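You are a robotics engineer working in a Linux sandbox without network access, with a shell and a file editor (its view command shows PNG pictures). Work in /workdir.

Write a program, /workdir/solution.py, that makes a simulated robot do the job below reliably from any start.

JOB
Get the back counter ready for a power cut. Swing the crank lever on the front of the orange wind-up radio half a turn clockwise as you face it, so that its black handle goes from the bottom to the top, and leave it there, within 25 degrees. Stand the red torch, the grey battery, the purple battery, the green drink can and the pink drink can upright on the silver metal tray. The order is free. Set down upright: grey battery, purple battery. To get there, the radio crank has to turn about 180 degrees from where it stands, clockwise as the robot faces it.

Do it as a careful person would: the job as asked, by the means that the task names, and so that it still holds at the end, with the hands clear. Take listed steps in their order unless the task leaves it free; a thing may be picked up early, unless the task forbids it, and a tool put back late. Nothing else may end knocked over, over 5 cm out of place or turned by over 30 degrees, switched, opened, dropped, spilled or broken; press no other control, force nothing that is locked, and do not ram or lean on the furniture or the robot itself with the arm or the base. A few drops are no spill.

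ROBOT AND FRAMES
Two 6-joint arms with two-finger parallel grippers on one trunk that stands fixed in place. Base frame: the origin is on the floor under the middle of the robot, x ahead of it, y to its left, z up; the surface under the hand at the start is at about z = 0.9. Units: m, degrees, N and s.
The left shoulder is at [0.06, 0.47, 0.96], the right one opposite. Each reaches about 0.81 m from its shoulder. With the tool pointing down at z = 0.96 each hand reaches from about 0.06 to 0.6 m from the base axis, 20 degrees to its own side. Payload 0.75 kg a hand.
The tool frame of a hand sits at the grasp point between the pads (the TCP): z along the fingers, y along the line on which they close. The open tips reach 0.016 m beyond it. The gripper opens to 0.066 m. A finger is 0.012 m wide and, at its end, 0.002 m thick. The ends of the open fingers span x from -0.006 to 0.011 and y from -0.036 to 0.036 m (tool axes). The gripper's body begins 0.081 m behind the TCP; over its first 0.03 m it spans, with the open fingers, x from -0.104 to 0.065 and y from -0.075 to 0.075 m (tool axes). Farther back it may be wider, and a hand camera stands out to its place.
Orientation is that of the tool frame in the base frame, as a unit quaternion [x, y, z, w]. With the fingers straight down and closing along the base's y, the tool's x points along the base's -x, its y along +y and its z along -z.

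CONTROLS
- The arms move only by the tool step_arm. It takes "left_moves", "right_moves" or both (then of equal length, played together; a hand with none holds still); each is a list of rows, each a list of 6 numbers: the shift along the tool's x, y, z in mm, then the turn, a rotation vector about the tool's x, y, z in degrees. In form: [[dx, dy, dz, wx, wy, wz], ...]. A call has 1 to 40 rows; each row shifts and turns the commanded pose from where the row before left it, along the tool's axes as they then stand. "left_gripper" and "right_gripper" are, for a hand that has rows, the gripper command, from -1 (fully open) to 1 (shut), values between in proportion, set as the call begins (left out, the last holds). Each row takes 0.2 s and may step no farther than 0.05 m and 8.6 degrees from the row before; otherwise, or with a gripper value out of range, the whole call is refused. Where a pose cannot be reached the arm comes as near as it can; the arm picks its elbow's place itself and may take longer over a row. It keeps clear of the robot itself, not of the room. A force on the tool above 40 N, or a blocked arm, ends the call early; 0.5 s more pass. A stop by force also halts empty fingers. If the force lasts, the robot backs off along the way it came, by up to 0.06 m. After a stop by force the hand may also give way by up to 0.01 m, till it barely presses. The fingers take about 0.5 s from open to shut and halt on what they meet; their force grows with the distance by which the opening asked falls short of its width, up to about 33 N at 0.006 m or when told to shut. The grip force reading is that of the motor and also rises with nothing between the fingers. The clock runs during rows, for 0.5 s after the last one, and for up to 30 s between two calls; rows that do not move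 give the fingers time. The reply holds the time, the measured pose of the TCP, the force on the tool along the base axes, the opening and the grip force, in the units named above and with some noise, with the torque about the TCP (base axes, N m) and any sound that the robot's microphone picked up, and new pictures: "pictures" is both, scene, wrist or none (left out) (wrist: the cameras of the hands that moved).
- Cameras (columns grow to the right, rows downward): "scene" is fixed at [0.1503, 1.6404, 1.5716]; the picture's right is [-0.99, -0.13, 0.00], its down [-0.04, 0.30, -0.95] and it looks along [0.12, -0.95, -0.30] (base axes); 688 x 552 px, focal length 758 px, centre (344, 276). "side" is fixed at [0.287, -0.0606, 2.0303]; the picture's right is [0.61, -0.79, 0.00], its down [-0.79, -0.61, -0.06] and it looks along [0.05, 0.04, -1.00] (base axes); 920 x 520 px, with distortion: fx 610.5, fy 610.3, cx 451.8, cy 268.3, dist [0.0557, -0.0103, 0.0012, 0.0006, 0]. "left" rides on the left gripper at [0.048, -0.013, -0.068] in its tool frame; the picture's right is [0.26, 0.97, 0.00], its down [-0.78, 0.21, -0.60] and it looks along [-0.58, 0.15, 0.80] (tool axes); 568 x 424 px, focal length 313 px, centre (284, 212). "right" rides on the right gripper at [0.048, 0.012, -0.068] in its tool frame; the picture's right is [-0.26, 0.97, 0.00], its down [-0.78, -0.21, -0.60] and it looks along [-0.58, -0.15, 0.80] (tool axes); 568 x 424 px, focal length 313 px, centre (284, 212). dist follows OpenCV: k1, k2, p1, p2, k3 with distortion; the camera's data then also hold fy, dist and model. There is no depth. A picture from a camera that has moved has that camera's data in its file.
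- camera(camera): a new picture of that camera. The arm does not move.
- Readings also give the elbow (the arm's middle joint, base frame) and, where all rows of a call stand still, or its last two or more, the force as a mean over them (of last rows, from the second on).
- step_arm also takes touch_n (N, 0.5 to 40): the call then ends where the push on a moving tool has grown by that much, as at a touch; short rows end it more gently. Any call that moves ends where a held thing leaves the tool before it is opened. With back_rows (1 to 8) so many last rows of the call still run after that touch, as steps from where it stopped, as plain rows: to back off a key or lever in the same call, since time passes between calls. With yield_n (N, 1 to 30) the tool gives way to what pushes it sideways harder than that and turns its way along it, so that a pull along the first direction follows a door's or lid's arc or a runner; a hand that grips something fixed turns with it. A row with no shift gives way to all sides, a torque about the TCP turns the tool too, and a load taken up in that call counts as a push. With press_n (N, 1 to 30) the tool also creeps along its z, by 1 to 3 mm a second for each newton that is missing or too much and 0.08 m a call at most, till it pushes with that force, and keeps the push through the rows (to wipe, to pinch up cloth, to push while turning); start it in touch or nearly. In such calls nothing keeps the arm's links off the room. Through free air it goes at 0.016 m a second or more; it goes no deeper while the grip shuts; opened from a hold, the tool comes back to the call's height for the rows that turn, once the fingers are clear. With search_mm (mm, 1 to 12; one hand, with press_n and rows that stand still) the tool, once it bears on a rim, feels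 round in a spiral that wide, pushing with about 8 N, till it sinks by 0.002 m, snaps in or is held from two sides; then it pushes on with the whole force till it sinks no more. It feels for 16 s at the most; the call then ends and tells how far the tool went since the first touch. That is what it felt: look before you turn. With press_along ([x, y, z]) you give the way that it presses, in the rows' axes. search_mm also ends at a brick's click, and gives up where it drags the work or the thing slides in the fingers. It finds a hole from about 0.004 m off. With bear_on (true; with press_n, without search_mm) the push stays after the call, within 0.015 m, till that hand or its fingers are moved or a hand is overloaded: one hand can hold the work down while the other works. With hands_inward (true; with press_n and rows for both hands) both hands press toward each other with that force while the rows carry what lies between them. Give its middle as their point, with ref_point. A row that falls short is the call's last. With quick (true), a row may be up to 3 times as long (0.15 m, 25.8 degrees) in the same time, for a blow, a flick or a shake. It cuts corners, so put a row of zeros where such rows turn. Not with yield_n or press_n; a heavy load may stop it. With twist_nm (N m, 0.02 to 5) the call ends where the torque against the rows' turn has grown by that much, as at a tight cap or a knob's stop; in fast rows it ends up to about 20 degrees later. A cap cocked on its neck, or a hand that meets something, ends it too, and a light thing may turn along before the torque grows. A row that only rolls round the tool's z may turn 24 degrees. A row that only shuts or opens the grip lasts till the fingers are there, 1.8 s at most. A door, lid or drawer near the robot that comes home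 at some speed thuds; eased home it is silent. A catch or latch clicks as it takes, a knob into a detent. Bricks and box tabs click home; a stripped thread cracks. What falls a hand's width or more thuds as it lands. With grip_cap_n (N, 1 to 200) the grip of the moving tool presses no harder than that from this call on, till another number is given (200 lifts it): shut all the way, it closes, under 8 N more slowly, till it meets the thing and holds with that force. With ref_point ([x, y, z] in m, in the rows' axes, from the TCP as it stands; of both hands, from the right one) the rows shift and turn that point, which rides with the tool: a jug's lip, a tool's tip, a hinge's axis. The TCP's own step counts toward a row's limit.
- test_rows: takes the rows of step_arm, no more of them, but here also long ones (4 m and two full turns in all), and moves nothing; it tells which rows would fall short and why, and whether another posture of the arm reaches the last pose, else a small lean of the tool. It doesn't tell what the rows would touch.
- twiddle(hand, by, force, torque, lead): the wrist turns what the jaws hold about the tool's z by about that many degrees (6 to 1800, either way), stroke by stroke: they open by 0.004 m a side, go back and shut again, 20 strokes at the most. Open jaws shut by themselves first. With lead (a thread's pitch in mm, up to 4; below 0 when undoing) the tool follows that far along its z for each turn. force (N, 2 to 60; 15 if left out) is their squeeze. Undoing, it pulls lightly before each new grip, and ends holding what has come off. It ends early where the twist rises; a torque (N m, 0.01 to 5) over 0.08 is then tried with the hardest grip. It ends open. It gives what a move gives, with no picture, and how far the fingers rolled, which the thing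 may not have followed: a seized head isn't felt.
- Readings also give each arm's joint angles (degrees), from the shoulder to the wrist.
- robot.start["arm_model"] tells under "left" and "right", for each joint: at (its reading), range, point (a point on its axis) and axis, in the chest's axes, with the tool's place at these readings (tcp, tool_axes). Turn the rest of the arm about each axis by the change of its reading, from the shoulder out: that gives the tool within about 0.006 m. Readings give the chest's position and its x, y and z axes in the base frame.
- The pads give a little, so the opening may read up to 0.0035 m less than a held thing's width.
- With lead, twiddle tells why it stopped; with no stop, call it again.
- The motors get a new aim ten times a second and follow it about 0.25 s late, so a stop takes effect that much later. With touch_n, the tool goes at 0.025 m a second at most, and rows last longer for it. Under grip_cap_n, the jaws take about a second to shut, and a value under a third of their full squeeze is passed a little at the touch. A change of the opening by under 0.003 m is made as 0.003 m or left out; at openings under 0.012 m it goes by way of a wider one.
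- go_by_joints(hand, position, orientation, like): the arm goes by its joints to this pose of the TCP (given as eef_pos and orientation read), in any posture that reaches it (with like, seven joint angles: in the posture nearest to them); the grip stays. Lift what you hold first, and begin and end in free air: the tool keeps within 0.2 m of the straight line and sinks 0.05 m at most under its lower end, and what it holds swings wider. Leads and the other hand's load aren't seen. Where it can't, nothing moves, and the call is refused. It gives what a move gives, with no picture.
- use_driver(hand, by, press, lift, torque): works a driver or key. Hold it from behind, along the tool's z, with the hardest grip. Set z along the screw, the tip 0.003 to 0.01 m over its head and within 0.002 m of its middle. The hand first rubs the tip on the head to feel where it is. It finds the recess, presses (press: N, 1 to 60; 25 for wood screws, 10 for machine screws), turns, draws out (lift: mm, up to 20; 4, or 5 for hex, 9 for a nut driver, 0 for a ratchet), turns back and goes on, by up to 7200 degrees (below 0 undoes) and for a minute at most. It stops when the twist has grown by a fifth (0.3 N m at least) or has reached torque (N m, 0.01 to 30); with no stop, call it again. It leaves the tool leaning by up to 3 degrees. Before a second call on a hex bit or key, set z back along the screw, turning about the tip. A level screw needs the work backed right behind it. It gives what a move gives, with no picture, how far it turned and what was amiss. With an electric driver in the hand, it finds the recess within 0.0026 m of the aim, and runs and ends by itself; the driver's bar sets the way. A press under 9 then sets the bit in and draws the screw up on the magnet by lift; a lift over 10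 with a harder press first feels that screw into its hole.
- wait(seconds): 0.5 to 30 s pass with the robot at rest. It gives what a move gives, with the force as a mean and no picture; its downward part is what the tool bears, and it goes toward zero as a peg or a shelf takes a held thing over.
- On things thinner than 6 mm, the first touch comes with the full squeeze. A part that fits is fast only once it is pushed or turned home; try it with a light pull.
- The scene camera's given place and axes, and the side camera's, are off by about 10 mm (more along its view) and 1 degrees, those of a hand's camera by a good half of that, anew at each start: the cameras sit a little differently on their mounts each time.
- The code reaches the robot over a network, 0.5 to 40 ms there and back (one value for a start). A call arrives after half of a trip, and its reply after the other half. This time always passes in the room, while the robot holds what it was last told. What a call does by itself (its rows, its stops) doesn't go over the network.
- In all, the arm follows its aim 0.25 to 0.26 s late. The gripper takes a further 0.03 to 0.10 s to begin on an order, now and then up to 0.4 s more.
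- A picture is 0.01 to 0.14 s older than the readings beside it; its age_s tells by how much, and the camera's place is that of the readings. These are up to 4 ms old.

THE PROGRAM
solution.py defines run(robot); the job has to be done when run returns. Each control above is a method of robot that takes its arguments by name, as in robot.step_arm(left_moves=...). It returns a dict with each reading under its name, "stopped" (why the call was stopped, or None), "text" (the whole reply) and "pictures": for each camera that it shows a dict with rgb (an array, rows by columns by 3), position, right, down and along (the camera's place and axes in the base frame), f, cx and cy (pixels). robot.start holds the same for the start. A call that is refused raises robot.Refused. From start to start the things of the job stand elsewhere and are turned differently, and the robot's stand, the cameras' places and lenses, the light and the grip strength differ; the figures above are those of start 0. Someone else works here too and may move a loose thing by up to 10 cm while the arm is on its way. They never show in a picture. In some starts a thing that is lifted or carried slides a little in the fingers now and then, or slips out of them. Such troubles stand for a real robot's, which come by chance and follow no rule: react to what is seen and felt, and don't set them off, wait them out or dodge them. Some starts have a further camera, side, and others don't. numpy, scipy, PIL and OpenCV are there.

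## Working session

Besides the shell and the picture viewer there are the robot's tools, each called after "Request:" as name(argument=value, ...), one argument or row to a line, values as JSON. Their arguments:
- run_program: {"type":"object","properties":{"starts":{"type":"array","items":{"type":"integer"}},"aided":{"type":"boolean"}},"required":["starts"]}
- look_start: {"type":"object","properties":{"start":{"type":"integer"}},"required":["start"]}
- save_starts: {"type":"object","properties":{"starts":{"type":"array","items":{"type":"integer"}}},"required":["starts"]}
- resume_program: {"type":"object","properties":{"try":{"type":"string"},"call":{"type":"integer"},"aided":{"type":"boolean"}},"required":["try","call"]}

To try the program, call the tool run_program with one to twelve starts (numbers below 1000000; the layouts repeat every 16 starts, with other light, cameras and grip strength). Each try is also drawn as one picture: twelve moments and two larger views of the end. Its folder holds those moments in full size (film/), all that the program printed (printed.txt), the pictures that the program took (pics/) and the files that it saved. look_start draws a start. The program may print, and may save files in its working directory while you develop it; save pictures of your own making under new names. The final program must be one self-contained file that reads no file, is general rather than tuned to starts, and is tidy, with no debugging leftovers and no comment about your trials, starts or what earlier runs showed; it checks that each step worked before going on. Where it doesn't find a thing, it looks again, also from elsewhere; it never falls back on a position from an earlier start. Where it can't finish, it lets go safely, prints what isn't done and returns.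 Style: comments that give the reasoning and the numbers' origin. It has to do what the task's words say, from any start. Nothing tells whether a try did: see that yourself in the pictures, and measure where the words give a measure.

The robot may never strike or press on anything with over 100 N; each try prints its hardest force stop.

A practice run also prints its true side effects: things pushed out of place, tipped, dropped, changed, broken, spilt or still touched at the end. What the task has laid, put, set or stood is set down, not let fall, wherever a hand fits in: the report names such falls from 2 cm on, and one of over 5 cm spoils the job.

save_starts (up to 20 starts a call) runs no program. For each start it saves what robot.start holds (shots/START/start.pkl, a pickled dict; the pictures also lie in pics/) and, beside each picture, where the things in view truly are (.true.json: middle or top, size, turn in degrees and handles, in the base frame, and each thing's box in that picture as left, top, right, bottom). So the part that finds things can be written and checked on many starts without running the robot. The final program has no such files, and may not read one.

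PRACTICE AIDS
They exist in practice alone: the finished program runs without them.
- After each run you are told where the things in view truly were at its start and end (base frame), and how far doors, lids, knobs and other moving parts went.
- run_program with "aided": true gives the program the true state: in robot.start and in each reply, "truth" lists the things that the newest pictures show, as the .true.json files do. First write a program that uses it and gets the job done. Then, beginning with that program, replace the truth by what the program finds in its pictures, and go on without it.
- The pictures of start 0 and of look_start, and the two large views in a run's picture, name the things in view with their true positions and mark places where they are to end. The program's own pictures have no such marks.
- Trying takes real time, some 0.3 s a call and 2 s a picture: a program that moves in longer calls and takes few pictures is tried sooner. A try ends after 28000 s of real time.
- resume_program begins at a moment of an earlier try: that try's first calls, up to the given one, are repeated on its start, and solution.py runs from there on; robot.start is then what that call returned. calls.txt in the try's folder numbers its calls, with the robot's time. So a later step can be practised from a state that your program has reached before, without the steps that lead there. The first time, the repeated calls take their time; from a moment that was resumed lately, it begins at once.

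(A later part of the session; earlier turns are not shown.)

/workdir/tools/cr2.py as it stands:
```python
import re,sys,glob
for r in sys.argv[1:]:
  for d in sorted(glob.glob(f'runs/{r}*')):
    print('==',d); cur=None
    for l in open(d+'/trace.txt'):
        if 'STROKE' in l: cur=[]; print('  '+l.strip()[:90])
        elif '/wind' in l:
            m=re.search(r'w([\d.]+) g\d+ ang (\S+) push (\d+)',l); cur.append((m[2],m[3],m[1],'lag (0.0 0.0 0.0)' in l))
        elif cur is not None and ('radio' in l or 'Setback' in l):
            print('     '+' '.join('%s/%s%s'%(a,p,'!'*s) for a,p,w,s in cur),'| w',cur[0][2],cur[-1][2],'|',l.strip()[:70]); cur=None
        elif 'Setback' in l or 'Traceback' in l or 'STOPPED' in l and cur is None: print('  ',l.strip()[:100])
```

Request:
run_program(
  starts=[32,33,34,35,36,37,38,39],
  aided=true,
)

```text
start 32: the program ran to its end; ended at 574 s after 263 calls; force stops 0; side effects: none; picture: runs/019_start32/film.png
truly, at the start (base frame, m): radio crank middle [0.657, 0.09, 0.961], turned to 0.0 degrees (shut 0.0, open 360.0); torch battery middle [0.308, -0.386, 0.93], turned -103.0 degrees; baking tray middle [0.475, 0.037, 0.909], turned 82.0 degrees; torch middle [0.38, -0.243, 0.975], turned 52.0 degrees; torch battery middle [0.503, -0.314, 0.93], turned 45.0 degrees; drink can middle [0.364, 0.408, 0.967], turned 133.0 degrees; drink can middle [0.368, 0.303, 0.967], turned -91.0 degrees; pod key middle [0.566, 0.479, 0.904], turned -90.0 degrees; pod key middle [0.566, 0.422, 0.904], turned -84.0 degrees
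truly, at the end (base frame, m): radio crank middle [0.657, 0.088, 1.008], turned to 186.0 degrees (shut 0.0, open 360.0); torch battery middle [0.437, 0.002, 0.934], turned -69.0 degrees; baking tray middle [0.474, 0.037, 0.909], turned 83.0 degrees; torch middle [0.487, -0.071, 0.979], turned 60.0 degrees; torch battery middle [0.389, -0.084, 0.934], turned 90.0 degrees; drink can middle [0.509, 0.088, 0.971], turned 134.0 degrees; drink can middle [0.419, 0.135, 0.971], turned -105.0 degrees
truly, parts that move: radio crank turns from 0 (shut) to 360 (open) degrees: 0 at the start, 0 to 186 on the way, 186 at the end; wind-up radio power switch turns from 0 (shut) to 90 (open) degrees: 0 at the start, 0 to 0 on the way, 0 at the end
Setback: the crank isn't in sight
Setback: the crank isn't in sight
calls 264 time 574.2 cpu 89

start 33: the program ran to its end; ended at 486 s after 231 calls; force stops 0; side effects: none; picture: runs/019_start33/film.png
truly, at the start (base frame, m): radio crank middle [0.707, -0.16, 0.961], turned to 0.0 degrees (shut 0.0, open 360.0); torch battery middle [0.499, -0.315, 0.93], turned 85.0 degrees; baking tray middle [0.462, -0.105, 0.909], turned 3.0 degrees; torch middle [0.362, -0.361, 0.975], turned 51.0 degrees; torch battery middle [0.56, -0.293, 0.93], turned -6.0 degrees; drink can middle [0.393, 0.206, 0.967], turned -157.0 degrees; drink can middle [0.559, 0.103, 0.967], turned -95.0 degrees; pod key middle [0.616, 0.407, 0.904], turned -90.0 degrees; pod key middle [0.616, 0.35, 0.904], turned -84.0 degrees; pod key middle [0.616, 0.293, 0.904], turned -78.0 degrees; pod key middle [0.615, 0.237, 0.904], turned -72.0 degrees; petty cash box lid middle [0.723, 0.62, 0.976], turned to -0.0 degrees (shut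 0.0, open 105.0); petty cash box middle [0.725, 0.62, 0.926], turned -90.0 degrees; wind-up radio power switch middle [0.72, -0.05, 1.035], turned to 0.0 degrees (shut 0.0, open 90.0)
truly, at the end (base frame, m): radio crank middle [0.707, -0.164, 1.008], turned to 189.6 degrees (shut 0.0, open 360.0); torch battery middle [0.472, -0.147, 0.934], turned 119.0 degrees; baking tray middle [0.462, -0.105, 0.909], turned 3.0 degrees; torch middle [0.561, -0.144, 0.979], turned 80.0 degrees; torch battery middle [0.382, -0.185, 0.934], turned 17.0 degrees; drink can middle [0.37, -0.078, 0.971], turned -165.0 degrees; drink can middle [0.494, -0.039, 0.971], turned -139.0 degrees
truly, parts that move: radio crank turns from 0 (shut) to 360 (open) degrees: 0 at the start, -0.4 to 189.6 on the way, 189.6 at the end; petty cash box lid turns from 0 (shut) to 105 (open) degrees: -0 at the start, -0 to -0 on the way, -0 at the end; wind-up radio power switch turns from 0 (shut) to 90 (open) degrees: 0 at the start, 0 to 0 on the way, 0 at the end; pitch eight post box door turns from 0 (shut) to 88 (open) degrees: 0 at the start, 0 to 0 on the way, 0 at the end; pod key cabinet door turns from 0 (shut) to 105 (open) degrees: 0 at the start, 0 to 0 on the way, 0 at the end
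calls 232 time 485.7 cpu 73

start 34: the program ran to its end; ended at 493 s after 234 calls; force stops 0; side effects: none; picture: runs/019_start34/film.png
truly, at the start (base frame, m): radio crank middle [0.708, -0.16, 0.961], turned to 0.0 degrees (shut 0.0, open 360.0); torch battery middle [0.519, -0.614, 0.93], turned -22.0 degrees; baking tray middle [0.408, -0.135, 0.909], turned -87.0 degrees; torch middle [0.41, -0.465, 0.975], turned -179.0 degrees; torch battery middle [0.596, -0.366, 0.93], turned -98.0 degrees; drink can middle [0.389, 0.263, 0.967], turned 38.0 degrees; drink can middle [0.363, 0.148, 0.967], turned 133.0 degrees; pod key middle [0.586, 0.3, 0.904], turned -90.0 degrees; pod key middle [0.586, 0.243, 0.904], turned -84.0 degrees; petty cash box lid middle [0.723, 0.62, 0.976], turned to -0.0 degrees (shut 0.0, open 105.0); pod key middle [0.585, 0.187, 0.904], turned -78.0 degrees; petty cash box middle [0.725, 0.62, 0.926], turned -90.0 degrees; pod key middle [0.585, 0.13, 0.904], turned -72.0 degrees; wind-up radio power switch middle [0.72, -0.05, 1.035], turned to 0.0 degrees (shut 0.0, open 90.0)
truly, at the end (base frame, m): radio crank middle [0.708, -0.162, 1.008], turned to 186.5 degrees (shut 0.0, open 360.0); torch battery middle [0.338, -0.222, 0.934], turned 68.0 degrees; baking tray middle [0.408, -0.135, 0.909], turned -87.0 degrees; torch middle [0.433, -0.226, 0.979], turned -146.0 degrees; torch battery middle [0.407, -0.131, 0.934], turned -63.0 degrees; drink can middle [0.437, -0.04, 0.971], turned 46.0 degrees; drink can middle [0.332, -0.038, 0.971], turned 148.0 degrees
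truly, parts that move: radio crank turns from 0 (shut) to 360 (open) degrees: 0 at the start, 0 to 186.5 on the way, 186.5 at the end; petty cash box lid turns from 0 (shut) to 105 (open) degrees: -0 at the start, -0 to -0 on the way, -0 at the end; wind-up radio power switch turns from 0 (shut) to 90 (open) degrees: 0 at the start, 0 to 0 on the way, 0 at the end; pitch eight post box door turns from 0 (shut) to 88 (open) degrees: 0 at the start, 0 to 0 on the way, 0 at the end
calls 235 time 493.1 cpu 69

start 35: the program ran to its end; ended at 545 s after 241 calls; force stops 0; side effects: none; picture: runs/019_start35/film.png
truly, at the start (base frame, m): radio crank middle [0.657, 0.09, 0.961], turned to 0.0 degrees (shut 0.0, open 360.0); torch battery middle [0.412, -0.322, 0.93], turned 139.0 degrees; baking tray middle [0.458, 0.031, 0.909], turned 15.0 degrees; torch middle [0.35, -0.215, 0.975], turned -152.0 degrees; torch battery middle [0.571, -0.219, 0.93], turned -39.0 degrees; drink can middle [0.386, 0.47, 0.967], turned -135.0 degrees; drink can middle [0.451, 0.289, 0.967], turned 16.0 degrees; pod key middle [0.533, 0.38, 0.904], turned -72.0 degrees; wind-up radio power switch middle [0.67, 0.2, 1.035], turned to 0.0 degrees (shut 0.0, open 90.0)
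truly, at the end (base frame, m): radio crank middle [0.657, 0.088, 1.008], turned to 185.9 degrees (shut 0.0, open 360.0); torch battery middle [0.326, 0.037, 0.934], turned -165.0 degrees; baking tray middle [0.458, 0.031, 0.909], turned 15.0 degrees; torch middle [0.46, -0.005, 0.979], turned -143.0 degrees; torch battery middle [0.38, -0.053, 0.934], turned 15.0 degrees; drink can middle [0.407, 0.091, 0.971], turned 179.0 degrees; drink can middle [0.539, 0.088, 0.971], turned -26.0 degrees
truly, parts that move: radio crank turns from 0 (shut) to 360 (open) degrees: 0 at the start, -0.1 to 185.9 on the way, 185.9 at the end; wind-up radio power switch turns from 0 (shut) to 90 (open) degrees: 0 at the start, 0 to 0 on the way, 0 at the end
Setback: the purple battery isn't where it was
calls 242 time 544.7 cpu 79

start 36: the program ran to its end; ended at 530 s after 239 calls; force stops 0; side effects: none; picture: runs/019_start36/film.png
truly, at the start (base frame, m): radio crank middle [0.657, 0.14, 0.961], turned to 0.0 degrees (shut 0.0, open 360.0); torch battery middle [0.341, -0.252, 0.93], turned -22.0 degrees; baking tray middle [0.479, 0.142, 0.909], turned 102.0 degrees; torch middle [0.402, -0.143, 0.975], turned 105.0 degrees; torch battery middle [0.511, -0.242, 0.93], turned -160.0 degrees; drink can middle [0.344, 0.523, 0.967], turned -59.0 degrees; drink can middle [0.433, 0.468, 0.967], turned -3.0 degrees; pod key middle [0.599, 0.43, 0.904], turned -72.0 degrees; wind-up radio power switch middle [0.67, 0.25, 1.035], turned to 0.0 degrees (shut 0.0, open 90.0); pod key middle [0.6, 0.486, 0.904], turned -78.0 degrees; pod key middle [0.6, 0.543, 0.904], turned -84.0 degrees
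truly, at the end (base frame, m): radio crank middle [0.657, 0.14, 1.009], turned to 179.7 degrees (shut 0.0, open 360.0); torch battery middle [0.427, 0.06, 0.934], turned 11.0 degrees; baking tray middle [0.479, 0.142, 0.909], turned 102.0 degrees; torch middle [0.52, 0.105, 0.979], turned 158.0 degrees; torch battery middle [0.501, 0.011, 0.934], turned -109.0 degrees; drink can middle [0.49, 0.238, 0.971], turned -97.0 degrees; drink can middle [0.4, 0.187, 0.971], turned -27.0 degrees
truly, parts that move: radio crank turns from 0 (shut) to 360 (open) degrees: 0 at the start, -0.2 to 179.7 on the way, 179.7 at the end; wind-up radio power switch turns from 0 (shut) to 90 (open) degrees: 0 at the start, 0 to 0 on the way, 0 at the end
calls 240 time 530.3 cpu 72

start 37: the program ran to its end; ended at 813 s after 343 calls; force stops 0; side effects: can cherry tipped; picture: runs/019_start37/film.png
truly, at the start (base frame, m): radio crank middle [0.657, -0.11, 0.961], turned to 0.0 degrees (shut 0.0, open 360.0); torch battery middle [0.504, -0.434, 0.93], turned 68.0 degrees; baking tray middle [0.443, -0.106, 0.909], turned -68.0 degrees; torch middle [0.416, -0.398, 0.975], turned -16.0 degrees; torch battery middle [0.688, -0.394, 0.93], turned -2.0 degrees; drink can middle [0.445, 0.176, 0.967], turned -4.0 degrees; drink can middle [0.482, 0.272, 0.967], turned -169.0 degrees; wind-up radio power switch middle [0.67, 0.0, 1.035], turned to 0.0 degrees (shut 0.0, open 90.0); pod key middle [0.674, 0.18, 0.904], turned -72.0 degrees
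truly, at the end (base frame, m): radio crank middle [0.657, -0.113, 1.008], turned to 187.6 degrees (shut 0.0, open 360.0); torch battery middle [0.466, -0.231, 0.934], turned 123.0 degrees; baking tray middle [0.443, -0.106, 0.909], turned -68.0 degrees; torch middle [0.399, -0.156, 0.979], turned 15.0 degrees; torch battery middle [0.513, -0.166, 0.934], turned -21.0 degrees; drink can middle [0.45, -0.024, 0.971], turned -52.0 degrees; drink can middle [0.381, 0.155, 0.929], turned 139.0 degrees
truly, parts that move: radio crank turns from 0 (shut) to 360 (open) degrees: 0 at the start, 0 to 187.6 on the way, 187.6 at the end; wind-up radio power switch turns from 0 (shut) to 90 (open) degrees: 0 at the start, 0 to 0 on the way, 0 at the end; petty cash box lid turns from 0 (shut) to 105 (open) degrees: -0 at the start, -0 to -0 on the way, -0 at the end; pod key cabinet door turns from 0 (shut) to 105 (open) degrees: 0 at the start, 0 to 0 on the way, 0 at the end
Setback: the pink can isn't where it was
Setback: the pink can isn't where it was
Setback: stopped in row 9 (left hand): the held thing left the tool; the commanded pose is now the measured one
Setback: a pose is out of reach
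Setback: a pose is out of reach
Setback: a pose is out of reach
Setback: a pose is out of reach
Setback: a pose is out of reach
Setback: a pose is out of reach
Setback: a pose is out of reach
Setback: a pose is out of reach
Setback: a pose is out of reach
Setback: a pose is out of reach
calls 344 time 813.4 cpu 125

start 38: the program ran to its end; ended at 507 s after 234 calls; force stops 0; side effects: none; picture: runs/019_start38/film.png
truly, at the start (base frame, m): radio crank middle [0.657, 0.09, 0.961], turned to 0.0 degrees (shut 0.0, open 360.0); torch battery middle [0.436, -0.276, 0.93], turned 2.0 degrees; baking tray middle [0.387, 0.072, 0.909], turned -77.0 degrees; torch middle [0.285, -0.231, 0.975], turned 58.0 degrees; torch battery middle [0.562, -0.21, 0.93], turned -134.0 degrees; drink can middle [0.324, 0.351, 0.967], turned -179.0 degrees; drink can middle [0.375, 0.442, 0.967], turned 24.0 degrees; pod key middle [0.535, 0.38, 0.904], turned -72.0 degrees; wind-up radio power switch middle [0.67, 0.2, 1.035], turned to 0.0 degrees (shut 0.0, open 90.0); pod key middle [0.536, 0.436, 0.904], turned -78.0 degrees
truly, at the end (base frame, m): radio crank middle [0.657, 0.09, 1.009], turned to 180.8 degrees (shut 0.0, open 360.0); torch battery middle [0.32, 0.039, 0.934], turned -21.0 degrees; baking tray middle [0.387, 0.072, 0.909], turned -77.0 degrees; torch middle [0.382, -0.046, 0.979], turned 65.0 degrees; torch battery middle [0.491, -0.043, 0.934], turned -115.0 degrees; drink can middle [0.419, 0.07, 0.971], turned 123.0 degrees; drink can middle [0.333, 0.137, 0.971], turned -24.0 degrees
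truly, parts that move: radio crank turns from 0 (shut) to 360 (open) degrees: 0 at the start, -0.2 to 180.8 on the way, 180.8 at the end; wind-up radio power switch turns from 0 (shut) to 90 (open) degrees: 0 at the start, 0 to 0 on the way, 0 at the end
calls 235 time 507.4 cpu 72

start 39: the program ran to its end; ended at 954 s after 334 calls; force stops 20, the hardest at 64 N; side effects: none; picture: runs/019_start39/film.png
truly, at the start (base frame, m): radio crank middle [0.707, 0.14, 0.961], turned to 0.0 degrees (shut 0.0, open 360.0); torch battery middle [0.442, -0.279, 0.93], turned 131.0 degrees; baking tray middle [0.554, 0.101, 0.909], turned 91.0 degrees; torch middle [0.354, -0.107, 0.975], turned -111.0 degrees; torch battery middle [0.554, -0.133, 0.93], turned -88.0 degrees; drink can middle [0.572, 0.522, 0.967], turned -87.0 degrees; drink can middle [0.551, 0.427, 0.967], turned -86.0 degrees; wind-up radio power switch middle [0.72, 0.25, 1.035], turned to 0.0 degrees (shut 0.0, open 90.0)
truly, at the end (base frame, m): radio crank middle [0.707, 0.163, 0.99], turned to 101.8 degrees (shut 0.0, open 360.0); torch battery middle [0.442, -0.279, 0.93], turned 131.0 degrees; baking tray middle [0.555, 0.101, 0.909], turned 91.0 degrees; torch middle [0.354, -0.107, 0.975], turned -111.0 degrees; torch battery middle [0.554, -0.133, 0.93], turned -88.0 degrees; drink can middle [0.572, 0.522, 0.967], turned -87.0 degrees; drink can middle [0.551, 0.427, 0.967], turned -86.0 degrees
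truly, parts that move: radio crank turns from 0 (shut) to 360 (open) degrees: 0 at the start, -0.3 to 106.4 on the way, 101.8 at the end; wind-up radio power switch turns from 0 (shut) to 90 (open) degrees: 0 at the start, 0 to 0 on the way, 0 at the end
sed its limit at 49 N (the readings are from after the stop); the commanded pose is now the measured one
Setback: stopped in row 5 (left hand): the force on the tool passed its limit at 54 N (the readings are from after the stop); the commanded pose is now the measured one
Setback: stopped in row 5 (left hand): the force on the tool passed its limit at 52 N (the readings are from after the stop); the commanded pose is now the measured one
Setback: stopped in row 5 (left hand): the force on the tool passed its limit at 49 N (the readings are from after the stop); the commanded pose is now the measured one
Setback: stopped in row 5 (left hand): the force on the tool passed its limit at 61 N (the readings are from after the stop); the commanded pose is now the measured one
Setback: stopped in row 5 (left hand): the force on the tool passed its limit at 53 N (the readings are from after the stop); the commanded pose is now the measured one
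Setback: stopped in row 5 (left hand): the force on the tool passed its limit at 50 N (the readings are from after the stop); the commanded pose is now the measured one
Setback: stopped in row 5 (left hand): the force on the tool passed its limit at 52 N (the readings are from after the stop); the commanded pose is now the measured one
Setback: stopped in row 5 (left hand): the force on the tool passed its limit at 61 N (the readings are from after the stop); the commanded pose is now the measured one
Setback: stopped in row 5 (left hand): the force on the tool passed its limit at 54 N (the readings are from after the stop); the commanded pose is now the measured one
Setback: stopped in row 5 (left hand): the force on the tool passed its limit at 50 N (the readings are from after the stop); the commanded pose is now the measured one
Setback: stopped in row 6 (left hand): the force on the tool passed its limit at 54 N (the readings are from after the stop); the commanded pose is now the measured one
Setback: stopped in row 5 (left hand): the force on the tool passed its limit at 64 N (the readings are from after the stop); the commanded pose is now the measured one
Setback: stopped in row 5 (left hand): the force on the tool passed its limit at 62 N (the readings are from after the stop); the commanded pose is now the measured one
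Setback: stopped in row 5 (left hand): the force on the tool passed its limit at 64 N (the readings are from after the stop); the commanded pose is now the measured one
calls 335 time 954.0 cpu 163
```

```bash
cd /workdir; python tools/cr2.py 019_start39 | head -12 | cut -c1-200; n=$(grep -n SETBACK runs/019_start39/trace.txt | head -1 | cut -d: -f1); sed -n "$((n-16)),$((n+16))p" runs/019_start39/trace.txt | cut -c1-170
```

```text
== runs/019_start39
[51]    l take_handle/fingers t128 (668 174 957.0) lag (1.1 -2.2 3.0) r0.9 F -4,2,2 w23.8 g7
[52]    l swing_crank/wind t130 (668 179 962.7) lag (-10.6 -21.1 -45.4) r4.1 F -9,-5,-13 w23.8 g13 ang 49 push 17 [ 8. 62. 56.] q [43. 63.]
[53]    l swing_crank/wind t131 (669 182 970.1) lag (-6.3 -16.4 -48.3) r4.0 F 10,-16,-12 w23.4 g12 ang 57 push 17 [ 9. 64. 63.] q [43. 63.]
[54]    l swing_crank/wind t132 (669 184 977.2) lag (-5.8 -10.8 -51.8) r4.5 F -9,1,-15 w23.4 g12 ang 67 push 17 [11. 67. 72.] q [43. 63.]
[55]    l swing_crank/wind t133 (669 184 985.0) lag (-3.2 -5.5 -52.8) r4.7 F -7,1,-15 w23.0 g13 ang 75 push 17 [12. 69. 79.] q [43. 63.]
[56]    l swing_crank/wind t134 (670 182 997.2) lag (-0.5 -1.1 -48.0) r4.1 F -13,8,-16 w23.0 g12 ang 85 push 16 [13. 72. 88.] q [43. 63.]
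[57]    l swing_crank/leave_handle t135 (670 182 996.7) lag (0.1 -0.2 -0.5) r0.2 F -16,11,-1 w23.0 g11
[58]    l leave_handle/fingers t136 (670 182 997.6) lag (0.4 -0.2 0.4) r0.5 F -12,10,-0 w44.1 g0
[59]    l swing_crank/leave_handle t139 (618 167 1017.3) lag (4.2 -2.2 -18.4) r1.1 F 18,-15,-2 w44.1 g0
[60]    l swing_crank/travel t146 (599 197 1036.3) lag (-1.7 0.4 2.0) r0.7 F -15,9,-2 w44.1 g0
[61]    l swing_crank/look t146 (599 197 1036.4) lag (-1.6 0.4 2.1) r0.7 F -14,9,-2 w44.1 g0
[61] radio ('0.60 106', '(732.6 139.8 985.0)') 106.4 (-5.9 -2.0 6.4)
[62]    l swing_crank/take_handle t154 (606 192 1047.1) lag (0.5 0.2 8.4) r2.1 F 3,-1,5 w44.1 g0
[63]    l swing_crank/take_handle t155 (628 190 1023.7) lag (-2.0 0.2 3.1) r0.8 F -14,7,2 w44.1 g0
[64] STOPPED  (left hand): the force on the tool passed its limit at 63 N (the readings are from after the 
[64]    l take_handle/shift t157 (648 185 1015.6) lag (0.0 0.0 0.0) r0.0 F -14,0,5 w45.2 g4
[64] SETBACK stopped in row 5 (left hand): the force on the tool passed its limit at 63 N (the readings are from after the stop); the commanded pose is now the measured o
[65]    l withdraw/fingers t158 (648 186 1015.7) lag (0.2 0.5 0.1) r2.5 F -2,0,0 w65.9 g0
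[66]    l work/withdraw t160 (614 191 1035.6) lag (4.1 2.1 -11.5) r2.4 F 16,-8,-5 w65.9 g0
[67]    l rise/shift t163 (611 192 1083.1) lag (1.6 2.7 -18.4) r2.3 F 2,0,-8 w65.9 g0
[68]    l rise/shift t164 (612 192 1089.6) lag (2.1 2.5 -18.8) r2.4 F 1,0,-7 w65.9 g0
[68] PLAN 1.48 ['crankl', 'red tol', 'purpler', 'grey br', 'pink cl', 'green l'] None None
[70]    l preview/travel t176 (484 269 1107.7) lag (2.0 6.2 -12.3) r2.5 F -0,-2,-9 w65.9 g0
[71]    l preview/look t177 (484 269 1107.7) lag (2.0 6.2 -12.3) r2.5 F -0,0,-9 w65.9 g0
[71] radio ('0.59 105', '(744.5 142.5 985.0)') 106.4 (6.2 1.8 15.2)
[71] PLAN 1.48 ['crankl', 'red tol', 'purpler', 'grey br', 'pink cl', 'green l'] None None
[72]    l swing_crank/fingers t183 (484 269 1108.3) lag (2.1 6.5 -11.7) r2.7 F 3,-2,-3 w42.9 g0
[73]    l swing_crank/travel t186 (598 202 1042.9) lag (-1.7 6.8 4.4) r2.7 F -14,9,0 w42.9 g0
[74]    l swing_crank/look t187 (598 202 1042.9) lag (-1.7 6.8 4.4) r2.7 F -13,9,-1 w42.9 g0
[74] radio ('0.60 107', '(732.2 140.8 985.0)') 106.4 (-6.1 -1.7 7.9)
[75]    l swing_crank/take_handle t195 (607 196 1051.4) lag (0.6 3.5 11.1) r3.7 F 1,1,4 w42.9 g0
[76]    l swing_crank/take_handle t196 (627 193 1027.9) lag (-2.7 2.8 5.8) r2.6 F -14,8,1 w42.9 g0
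[77]    l settle/shift t197 (629 191 1023.8) lag (-1.9 3.7 6.3) r2.8 F -13,8,2 w42.9 g0Traceback (most recent call last):
  File "/workdir/tools/cr2.py", line 8, in <module>
    m=re.search(r'w([\d.]+) g\d+ ang (\S+) push (\d+)',l); cur.append((m[2],m[3],m[1],'lag (0.0 0.0 0.0)' in l))
                                                           ^^^^^^^^^^
AttributeError: 'NoneType' object has no attribute 'append'
```

```bash
cd /workdir; grep -nE "SETBACK|radio" runs/019_start32/trace.txt | cut -c1-140; grep -B8 -A6 "SETBACK" runs/019_start35/trace.txt | cut -c1-150
```

```text
27:[18] radio ('0.59 2', '(696.5 89.0 985.0)') 0.0 (-3.4 4.7 -13.0)
32:[21] radio None
33:[21] SETBACK the crank isn't in sight
40:[26] radio ('0.58 3', '(693.9 86.9 985.0)') 0.0 (-3.6 4.5 -12.4)
45:[29] radio ('0.62 -1', '(696.3 92.2 985.0)') 0.0 (9.0 4.5 -5.1)
72:[55] radio None
73:[55] SETBACK the crank isn't in sight
81:[61] radio ('0.57 53', '(695.0 92.6 985.0)') 50.8 (-2.9 3.3 -7.3)
86:[64] radio ('0.47 54', '(694.1 92.7 985.0)') 50.8 (4.3 5.9 6.3)
105:[82] radio ('0.61 101', '(694.7 95.3 985.0)') 99.5 (6.3 5.7 2.5)
124:[101] radio ('0.51 140', '(692.2 95.0 985.0)') 138.6 (2.9 7.0 3.4)
140:[116] radio ('0.61 187', '(693.3 97.2 985.0)') 186.0 (3.9 6.4 1.7)
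[90]    l park/travel t212 (195 324 1263.0) lag (1.1 2.7 -7.0) r0.6 F 2,1,-11 w44.4 g0
[91]    r preview/travel t217 (461 -274 1117.7) lag (-3.4 -1.5 -2.3) r1.3 F -16,-6,-11 w66.0 g0
[92]    r preview/look t218 (461 -274 1117.7) lag (-3.4 -1.5 -2.3) r1.3 F -16,-7,-11 w66.0 g0
[92] see purple battery 1.25 seen 1.00 rng 0.31 at (574.4 -217.5) err (4.5 2.6) tilt 0 axis [-1.4  0.5]
[92] PLAN 0.92 ['purpler', 'red tor', 'pink cl', 'green l', 'grey br'] [ 0.574 -0.218  0.94  56.141 45.     0.   ] [ 0.454  0.034  0.94  36.991 45.   
[93]    r stand_on_tray/fingers t221 (461 -274 1117.7) lag (-3.4 -1.6 -2.3) r1.5 F -14,-6,-11 w54.0 g0
[94]    r stand_on_tray/travel t224 (549 -254 994.7) lag (-0.4 1.4 5.2) r1.5 F 2,1,6 w54.0 g0
[95]    r stand_on_tray/look t225 (549 -254 994.7) lag (-0.4 1.4 5.2) r1.5 F 2,1,7 w54.0 g0
[95] SETBACK the purple battery isn't where it was
[96]    r withdraw/fingers t228 (548 -253 994.7) lag (-0.8 1.8 5.2) r1.7 F 1,1,-0 w66.0 g0
[97]    r work/withdraw t230 (533 -278 1020.2) lag (-0.4 -0.0 -17.6) r2.0 F 1,0,-9 w66.0 g0
[98]    r rise/shift t233 (536 -279 1090.3) lag (2.3 -0.5 -17.3) r2.0 F -1,0,-10 w66.0 g0
[99]    r look_for/travel t237 (466 -273 1126.0) lag (-0.9 -2.6 -4.0) r1.0 F -11,-6,-10 w66.0 g0
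[100]    r look_for/look t237 (466 -273 1126.0) lag (-0.9 -2.6 -4.0) r1.2 F -9,-6,-11 w66.0 g0
[100] see purple battery 1.21 seen 1.00 rng 0.29 at (515.6 -219.7) err (2.6 1.3) tilt 0 axis [-1.3  0.2]
```

```bash
cd /workdir; grep -E "SETBACK|pink can" runs/019_start37/trace.txt | cut -c1-150 | head -24;  grep -B14 -A22 "SETBACK stopped" runs/019_start37/trace.txt | cut -c1-150
```

```text
[9] see pink can 0.86 seen 1.00 rng 0.49 at (479.1 266.0) err (4.9 -5.1) tilt 0 axis [-3.1 -3.8]
[125] see pink can 1.09 seen 1.00 rng 0.28 at (483.3 261.5) err (2.7 -11.9) tilt 0 axis [-5.  -6.9]
[128] SETBACK the pink can isn't where it was
[132] see pink can 1.05 seen 1.00 rng 0.27 at (484.9 260.4) err (2.9 -11.6) tilt 0 axis [-4.9 -6.9]
[134] see pink can 1.05 seen 1.00 rng 0.27 at (485.3 260.7) err (3.8 -11.1) tilt 0 axis [-4.5 -6.7]
[137] SETBACK the pink can isn't where it was
[141] see pink can 1.08 seen 1.00 rng 0.27 at (486.2 260.2) err (4.2 -11.8) tilt 0 axis [-4.7 -7. ]
[143] see pink can 0.70 seen 0.63 rng 0.29 at (494.6 257.1) err (22.3 -18.4) tilt 0 axis [-2.  -6.6]
[224] see pink can 1.01 seen 1.00 rng 0.27 at (489.7 259.3) err (3.0 -10.6) tilt 0 axis [-4.8 -6.9]
[227] see pink can 0.83 seen 0.54 rng 0.16 at (482.7 260.5) err (-2.9 -10.9) tilt 0 axis [-3.9 -6.6]
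[236] SETBACK stopped in row 9 (left hand): the held thing left the tool; the commanded pose is now the measured one
[247] SETBACK a pose is out of reach
[257] SETBACK a pose is out of reach
[267] SETBACK a pose is out of reach
[277] SETBACK a pose is out of reach
[287] SETBACK a pose is out of reach
[297] SETBACK a pose is out of reach
[307] SETBACK a pose is out of reach
[317] SETBACK a pose is out of reach
[327] SETBACK a pose is out of reach
[337] SETBACK a pose is out of reach
[226]    l stand_on_tray/travel t476 (452 290 1069.7) lag (-1.6 0.0 4.7) r1.8 F 0,-1,8 w65.9 g0
[227]    l stand_on_tray/look t476 (452 290 1069.7) lag (-1.6 0.0 4.7) r1.8 F 1,-1,8 w65.9 g0
[227] see pink can 0.83 seen 0.54 rng 0.16 at (482.7 260.5) err (-2.9 -10.9) tilt 0 axis [-3.9 -6.6]
[228]    l stand_on_tray/pick t480 (481 274 1050.2) lag (-3.9 3.6 -1.5) r1.5 F -13,6,-3 w65.9 g0
[229]    l settle/shift t480 (484 271 1050.1) lag (-4.2 3.5 -1.6) r1.5 F -14,6,-4 w65.9 g0
[230]    l pick/look t481 (484 271 1050.1) lag (-4.2 3.5 -1.6) r1.5 F -12,6,-4 w65.9 g0
[231]    l pick/shift t484 (487 266 993.3) lag (-0.9 -2.3 6.6) r1.8 F 2,-1,8 w65.9 g0
[232]    l settle/shift t485 (485 268 987.6) lag (-1.1 -4.1 6.2) r1.9 F 2,-2,7 w65.9 g0
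[233]    l pick/fingers t487 (486 269 986.7) lag (-0.4 -3.2 5.3) r1.9 F -3,1,4 w57.6 g20
[234]    l rise/shift t489 (484 272 996.5) lag (-2.1 0.2 -22.9) r2.5 F 1,-2,-15 w57.6 g19
[235]    l rise/shift t491 (485 272 1024.0) lag (-1.4 0.5 -23.6) r2.6 F 2,-1,-15 w57.6 g18
[235] hover check 0.51 seen 0.41 side (-1.4) ahead (0.4) up (0.3)
[236] STOPPED  (left hand): the held thing left the tool; the commanded pose is now the measured one
[236]    l stand_on_tray/carry t494 (413 199 1051.3) lag (0.0 0.0 0.0) r0.0 F -2,1,6 w4.2 g4
[236] SETBACK stopped in row 9 (left hand): the held thing left the tool; the commanded pose is now the measured one
[237]    l withdraw/fingers t496 (414 200 1051.0) lag (0.3 1.1 -0.3) r0.4 F -4,2,-1 w65.6 g0
[238]    l work/withdraw t498 (397 217 1086.1) lag (0.6 -1.4 -16.1) r2.0 F 0,-2,-10 w65.6 g0
[239]    l look_for/travel t501 (321 271 1118.5) lag (2.8 -0.8 -11.5) r1.8 F 1,1,-10 w65.6 g0
[240]    l look_for/look t501 (321 271 1118.5) lag (2.8 -0.8 -11.5) r1.8 F 3,0,-10 w65.6 g0
[241]    l look_for/travel t504 (374 231 1198.5) lag (0.2 1.4 -1.5) r0.5 F -17,14,-20 w65.6 g0
[242]    l look_for/look t505 (374 231 1198.6) lag (0.2 1.4 -1.4) r0.5 F -16,14,-20 w65.6 g0
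[243]    l park/travel t510 (171 306 1268.8) lag (-1.5 1.6 -1.2) r0.5 F -2,7,-18 w65.6 g0
[244]    r look_for/travel t514 (278 -57 1131.1) lag (-1.1 -2.2 1.1) r0.2 F -8,-17,-13 w53.8 g0
[245]    r look_for/look t515 (278 -57 1131.0) lag (-1.1 -2.2 1.0) r0.2 F -8,-18,-12 w53.8 g0
[245] see green can 0.73 seen 0.64 rng 0.31 at (449.7 -24.2) err (-0.1 10.4) tilt 0 axis [-1. -1.]
[247]    r look_for/travel t519 (273 -60 1187.4) lag (0.3 1.3 -4.6) r0.8 F -8,-15,-11 w53.8 g0
[247] SETBACK a pose is out of reach
[248]    r park/travel t523 (204 -333 1267.3) lag (-0.5 -0.5 -2.7) r0.3 F -5,-7,-18 w53.8 g0
[249]    l look_for/travel t528 (316 275 1127.2) lag (-2.4 3.2 -2.8) r0.9 F -8,8,-8 w65.6 g0
[250]    l look_for/look t529 (316 275 1127.2) lag (-2.4 3.2 -2.8) r0.9 F -9,7,-8 w65.6 g0
[251]    l look_for/travel t532 (373 231 1199.0) lag (-0.3 1.9 -1.0) r0.3 F -15,14,-22 w65.6 g0
[252]    l look_for/look t533 (373 231 1199.0) lag (-0.3 1.9 -1.0) r0.3 F -15,13,-20 w65.6 g0
[253]    l park/travel t538 (171 306 1269.1) lag (-0.8 1.5 -0.9) r0.7 F -1,6,-12 w65.6 g0
[254]    r look_for/travel t544 (280 -55 1123.9) lag (0.1 -0.9 -6.1) r0.8 F -8,-18,-14 w53.8 g0
[255]    r look_for/look t545 (280 -55 1123.9) lag (0.1 -0.9 -6.1) r0.8 F -9,-18,-14 w53.8 g0
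[255] see green can 0.71 seen 0.55 rng 0.31 at (449.8 -21.3) err (0.1 10.4) tilt 0 axis [-1.3 -1.3]
[257]    r look_for/travel t549 (281 -57 1177.6) lag (0.6 1.1 -4.1) r0.7 F -1,-1,2 w53.8 g0
```

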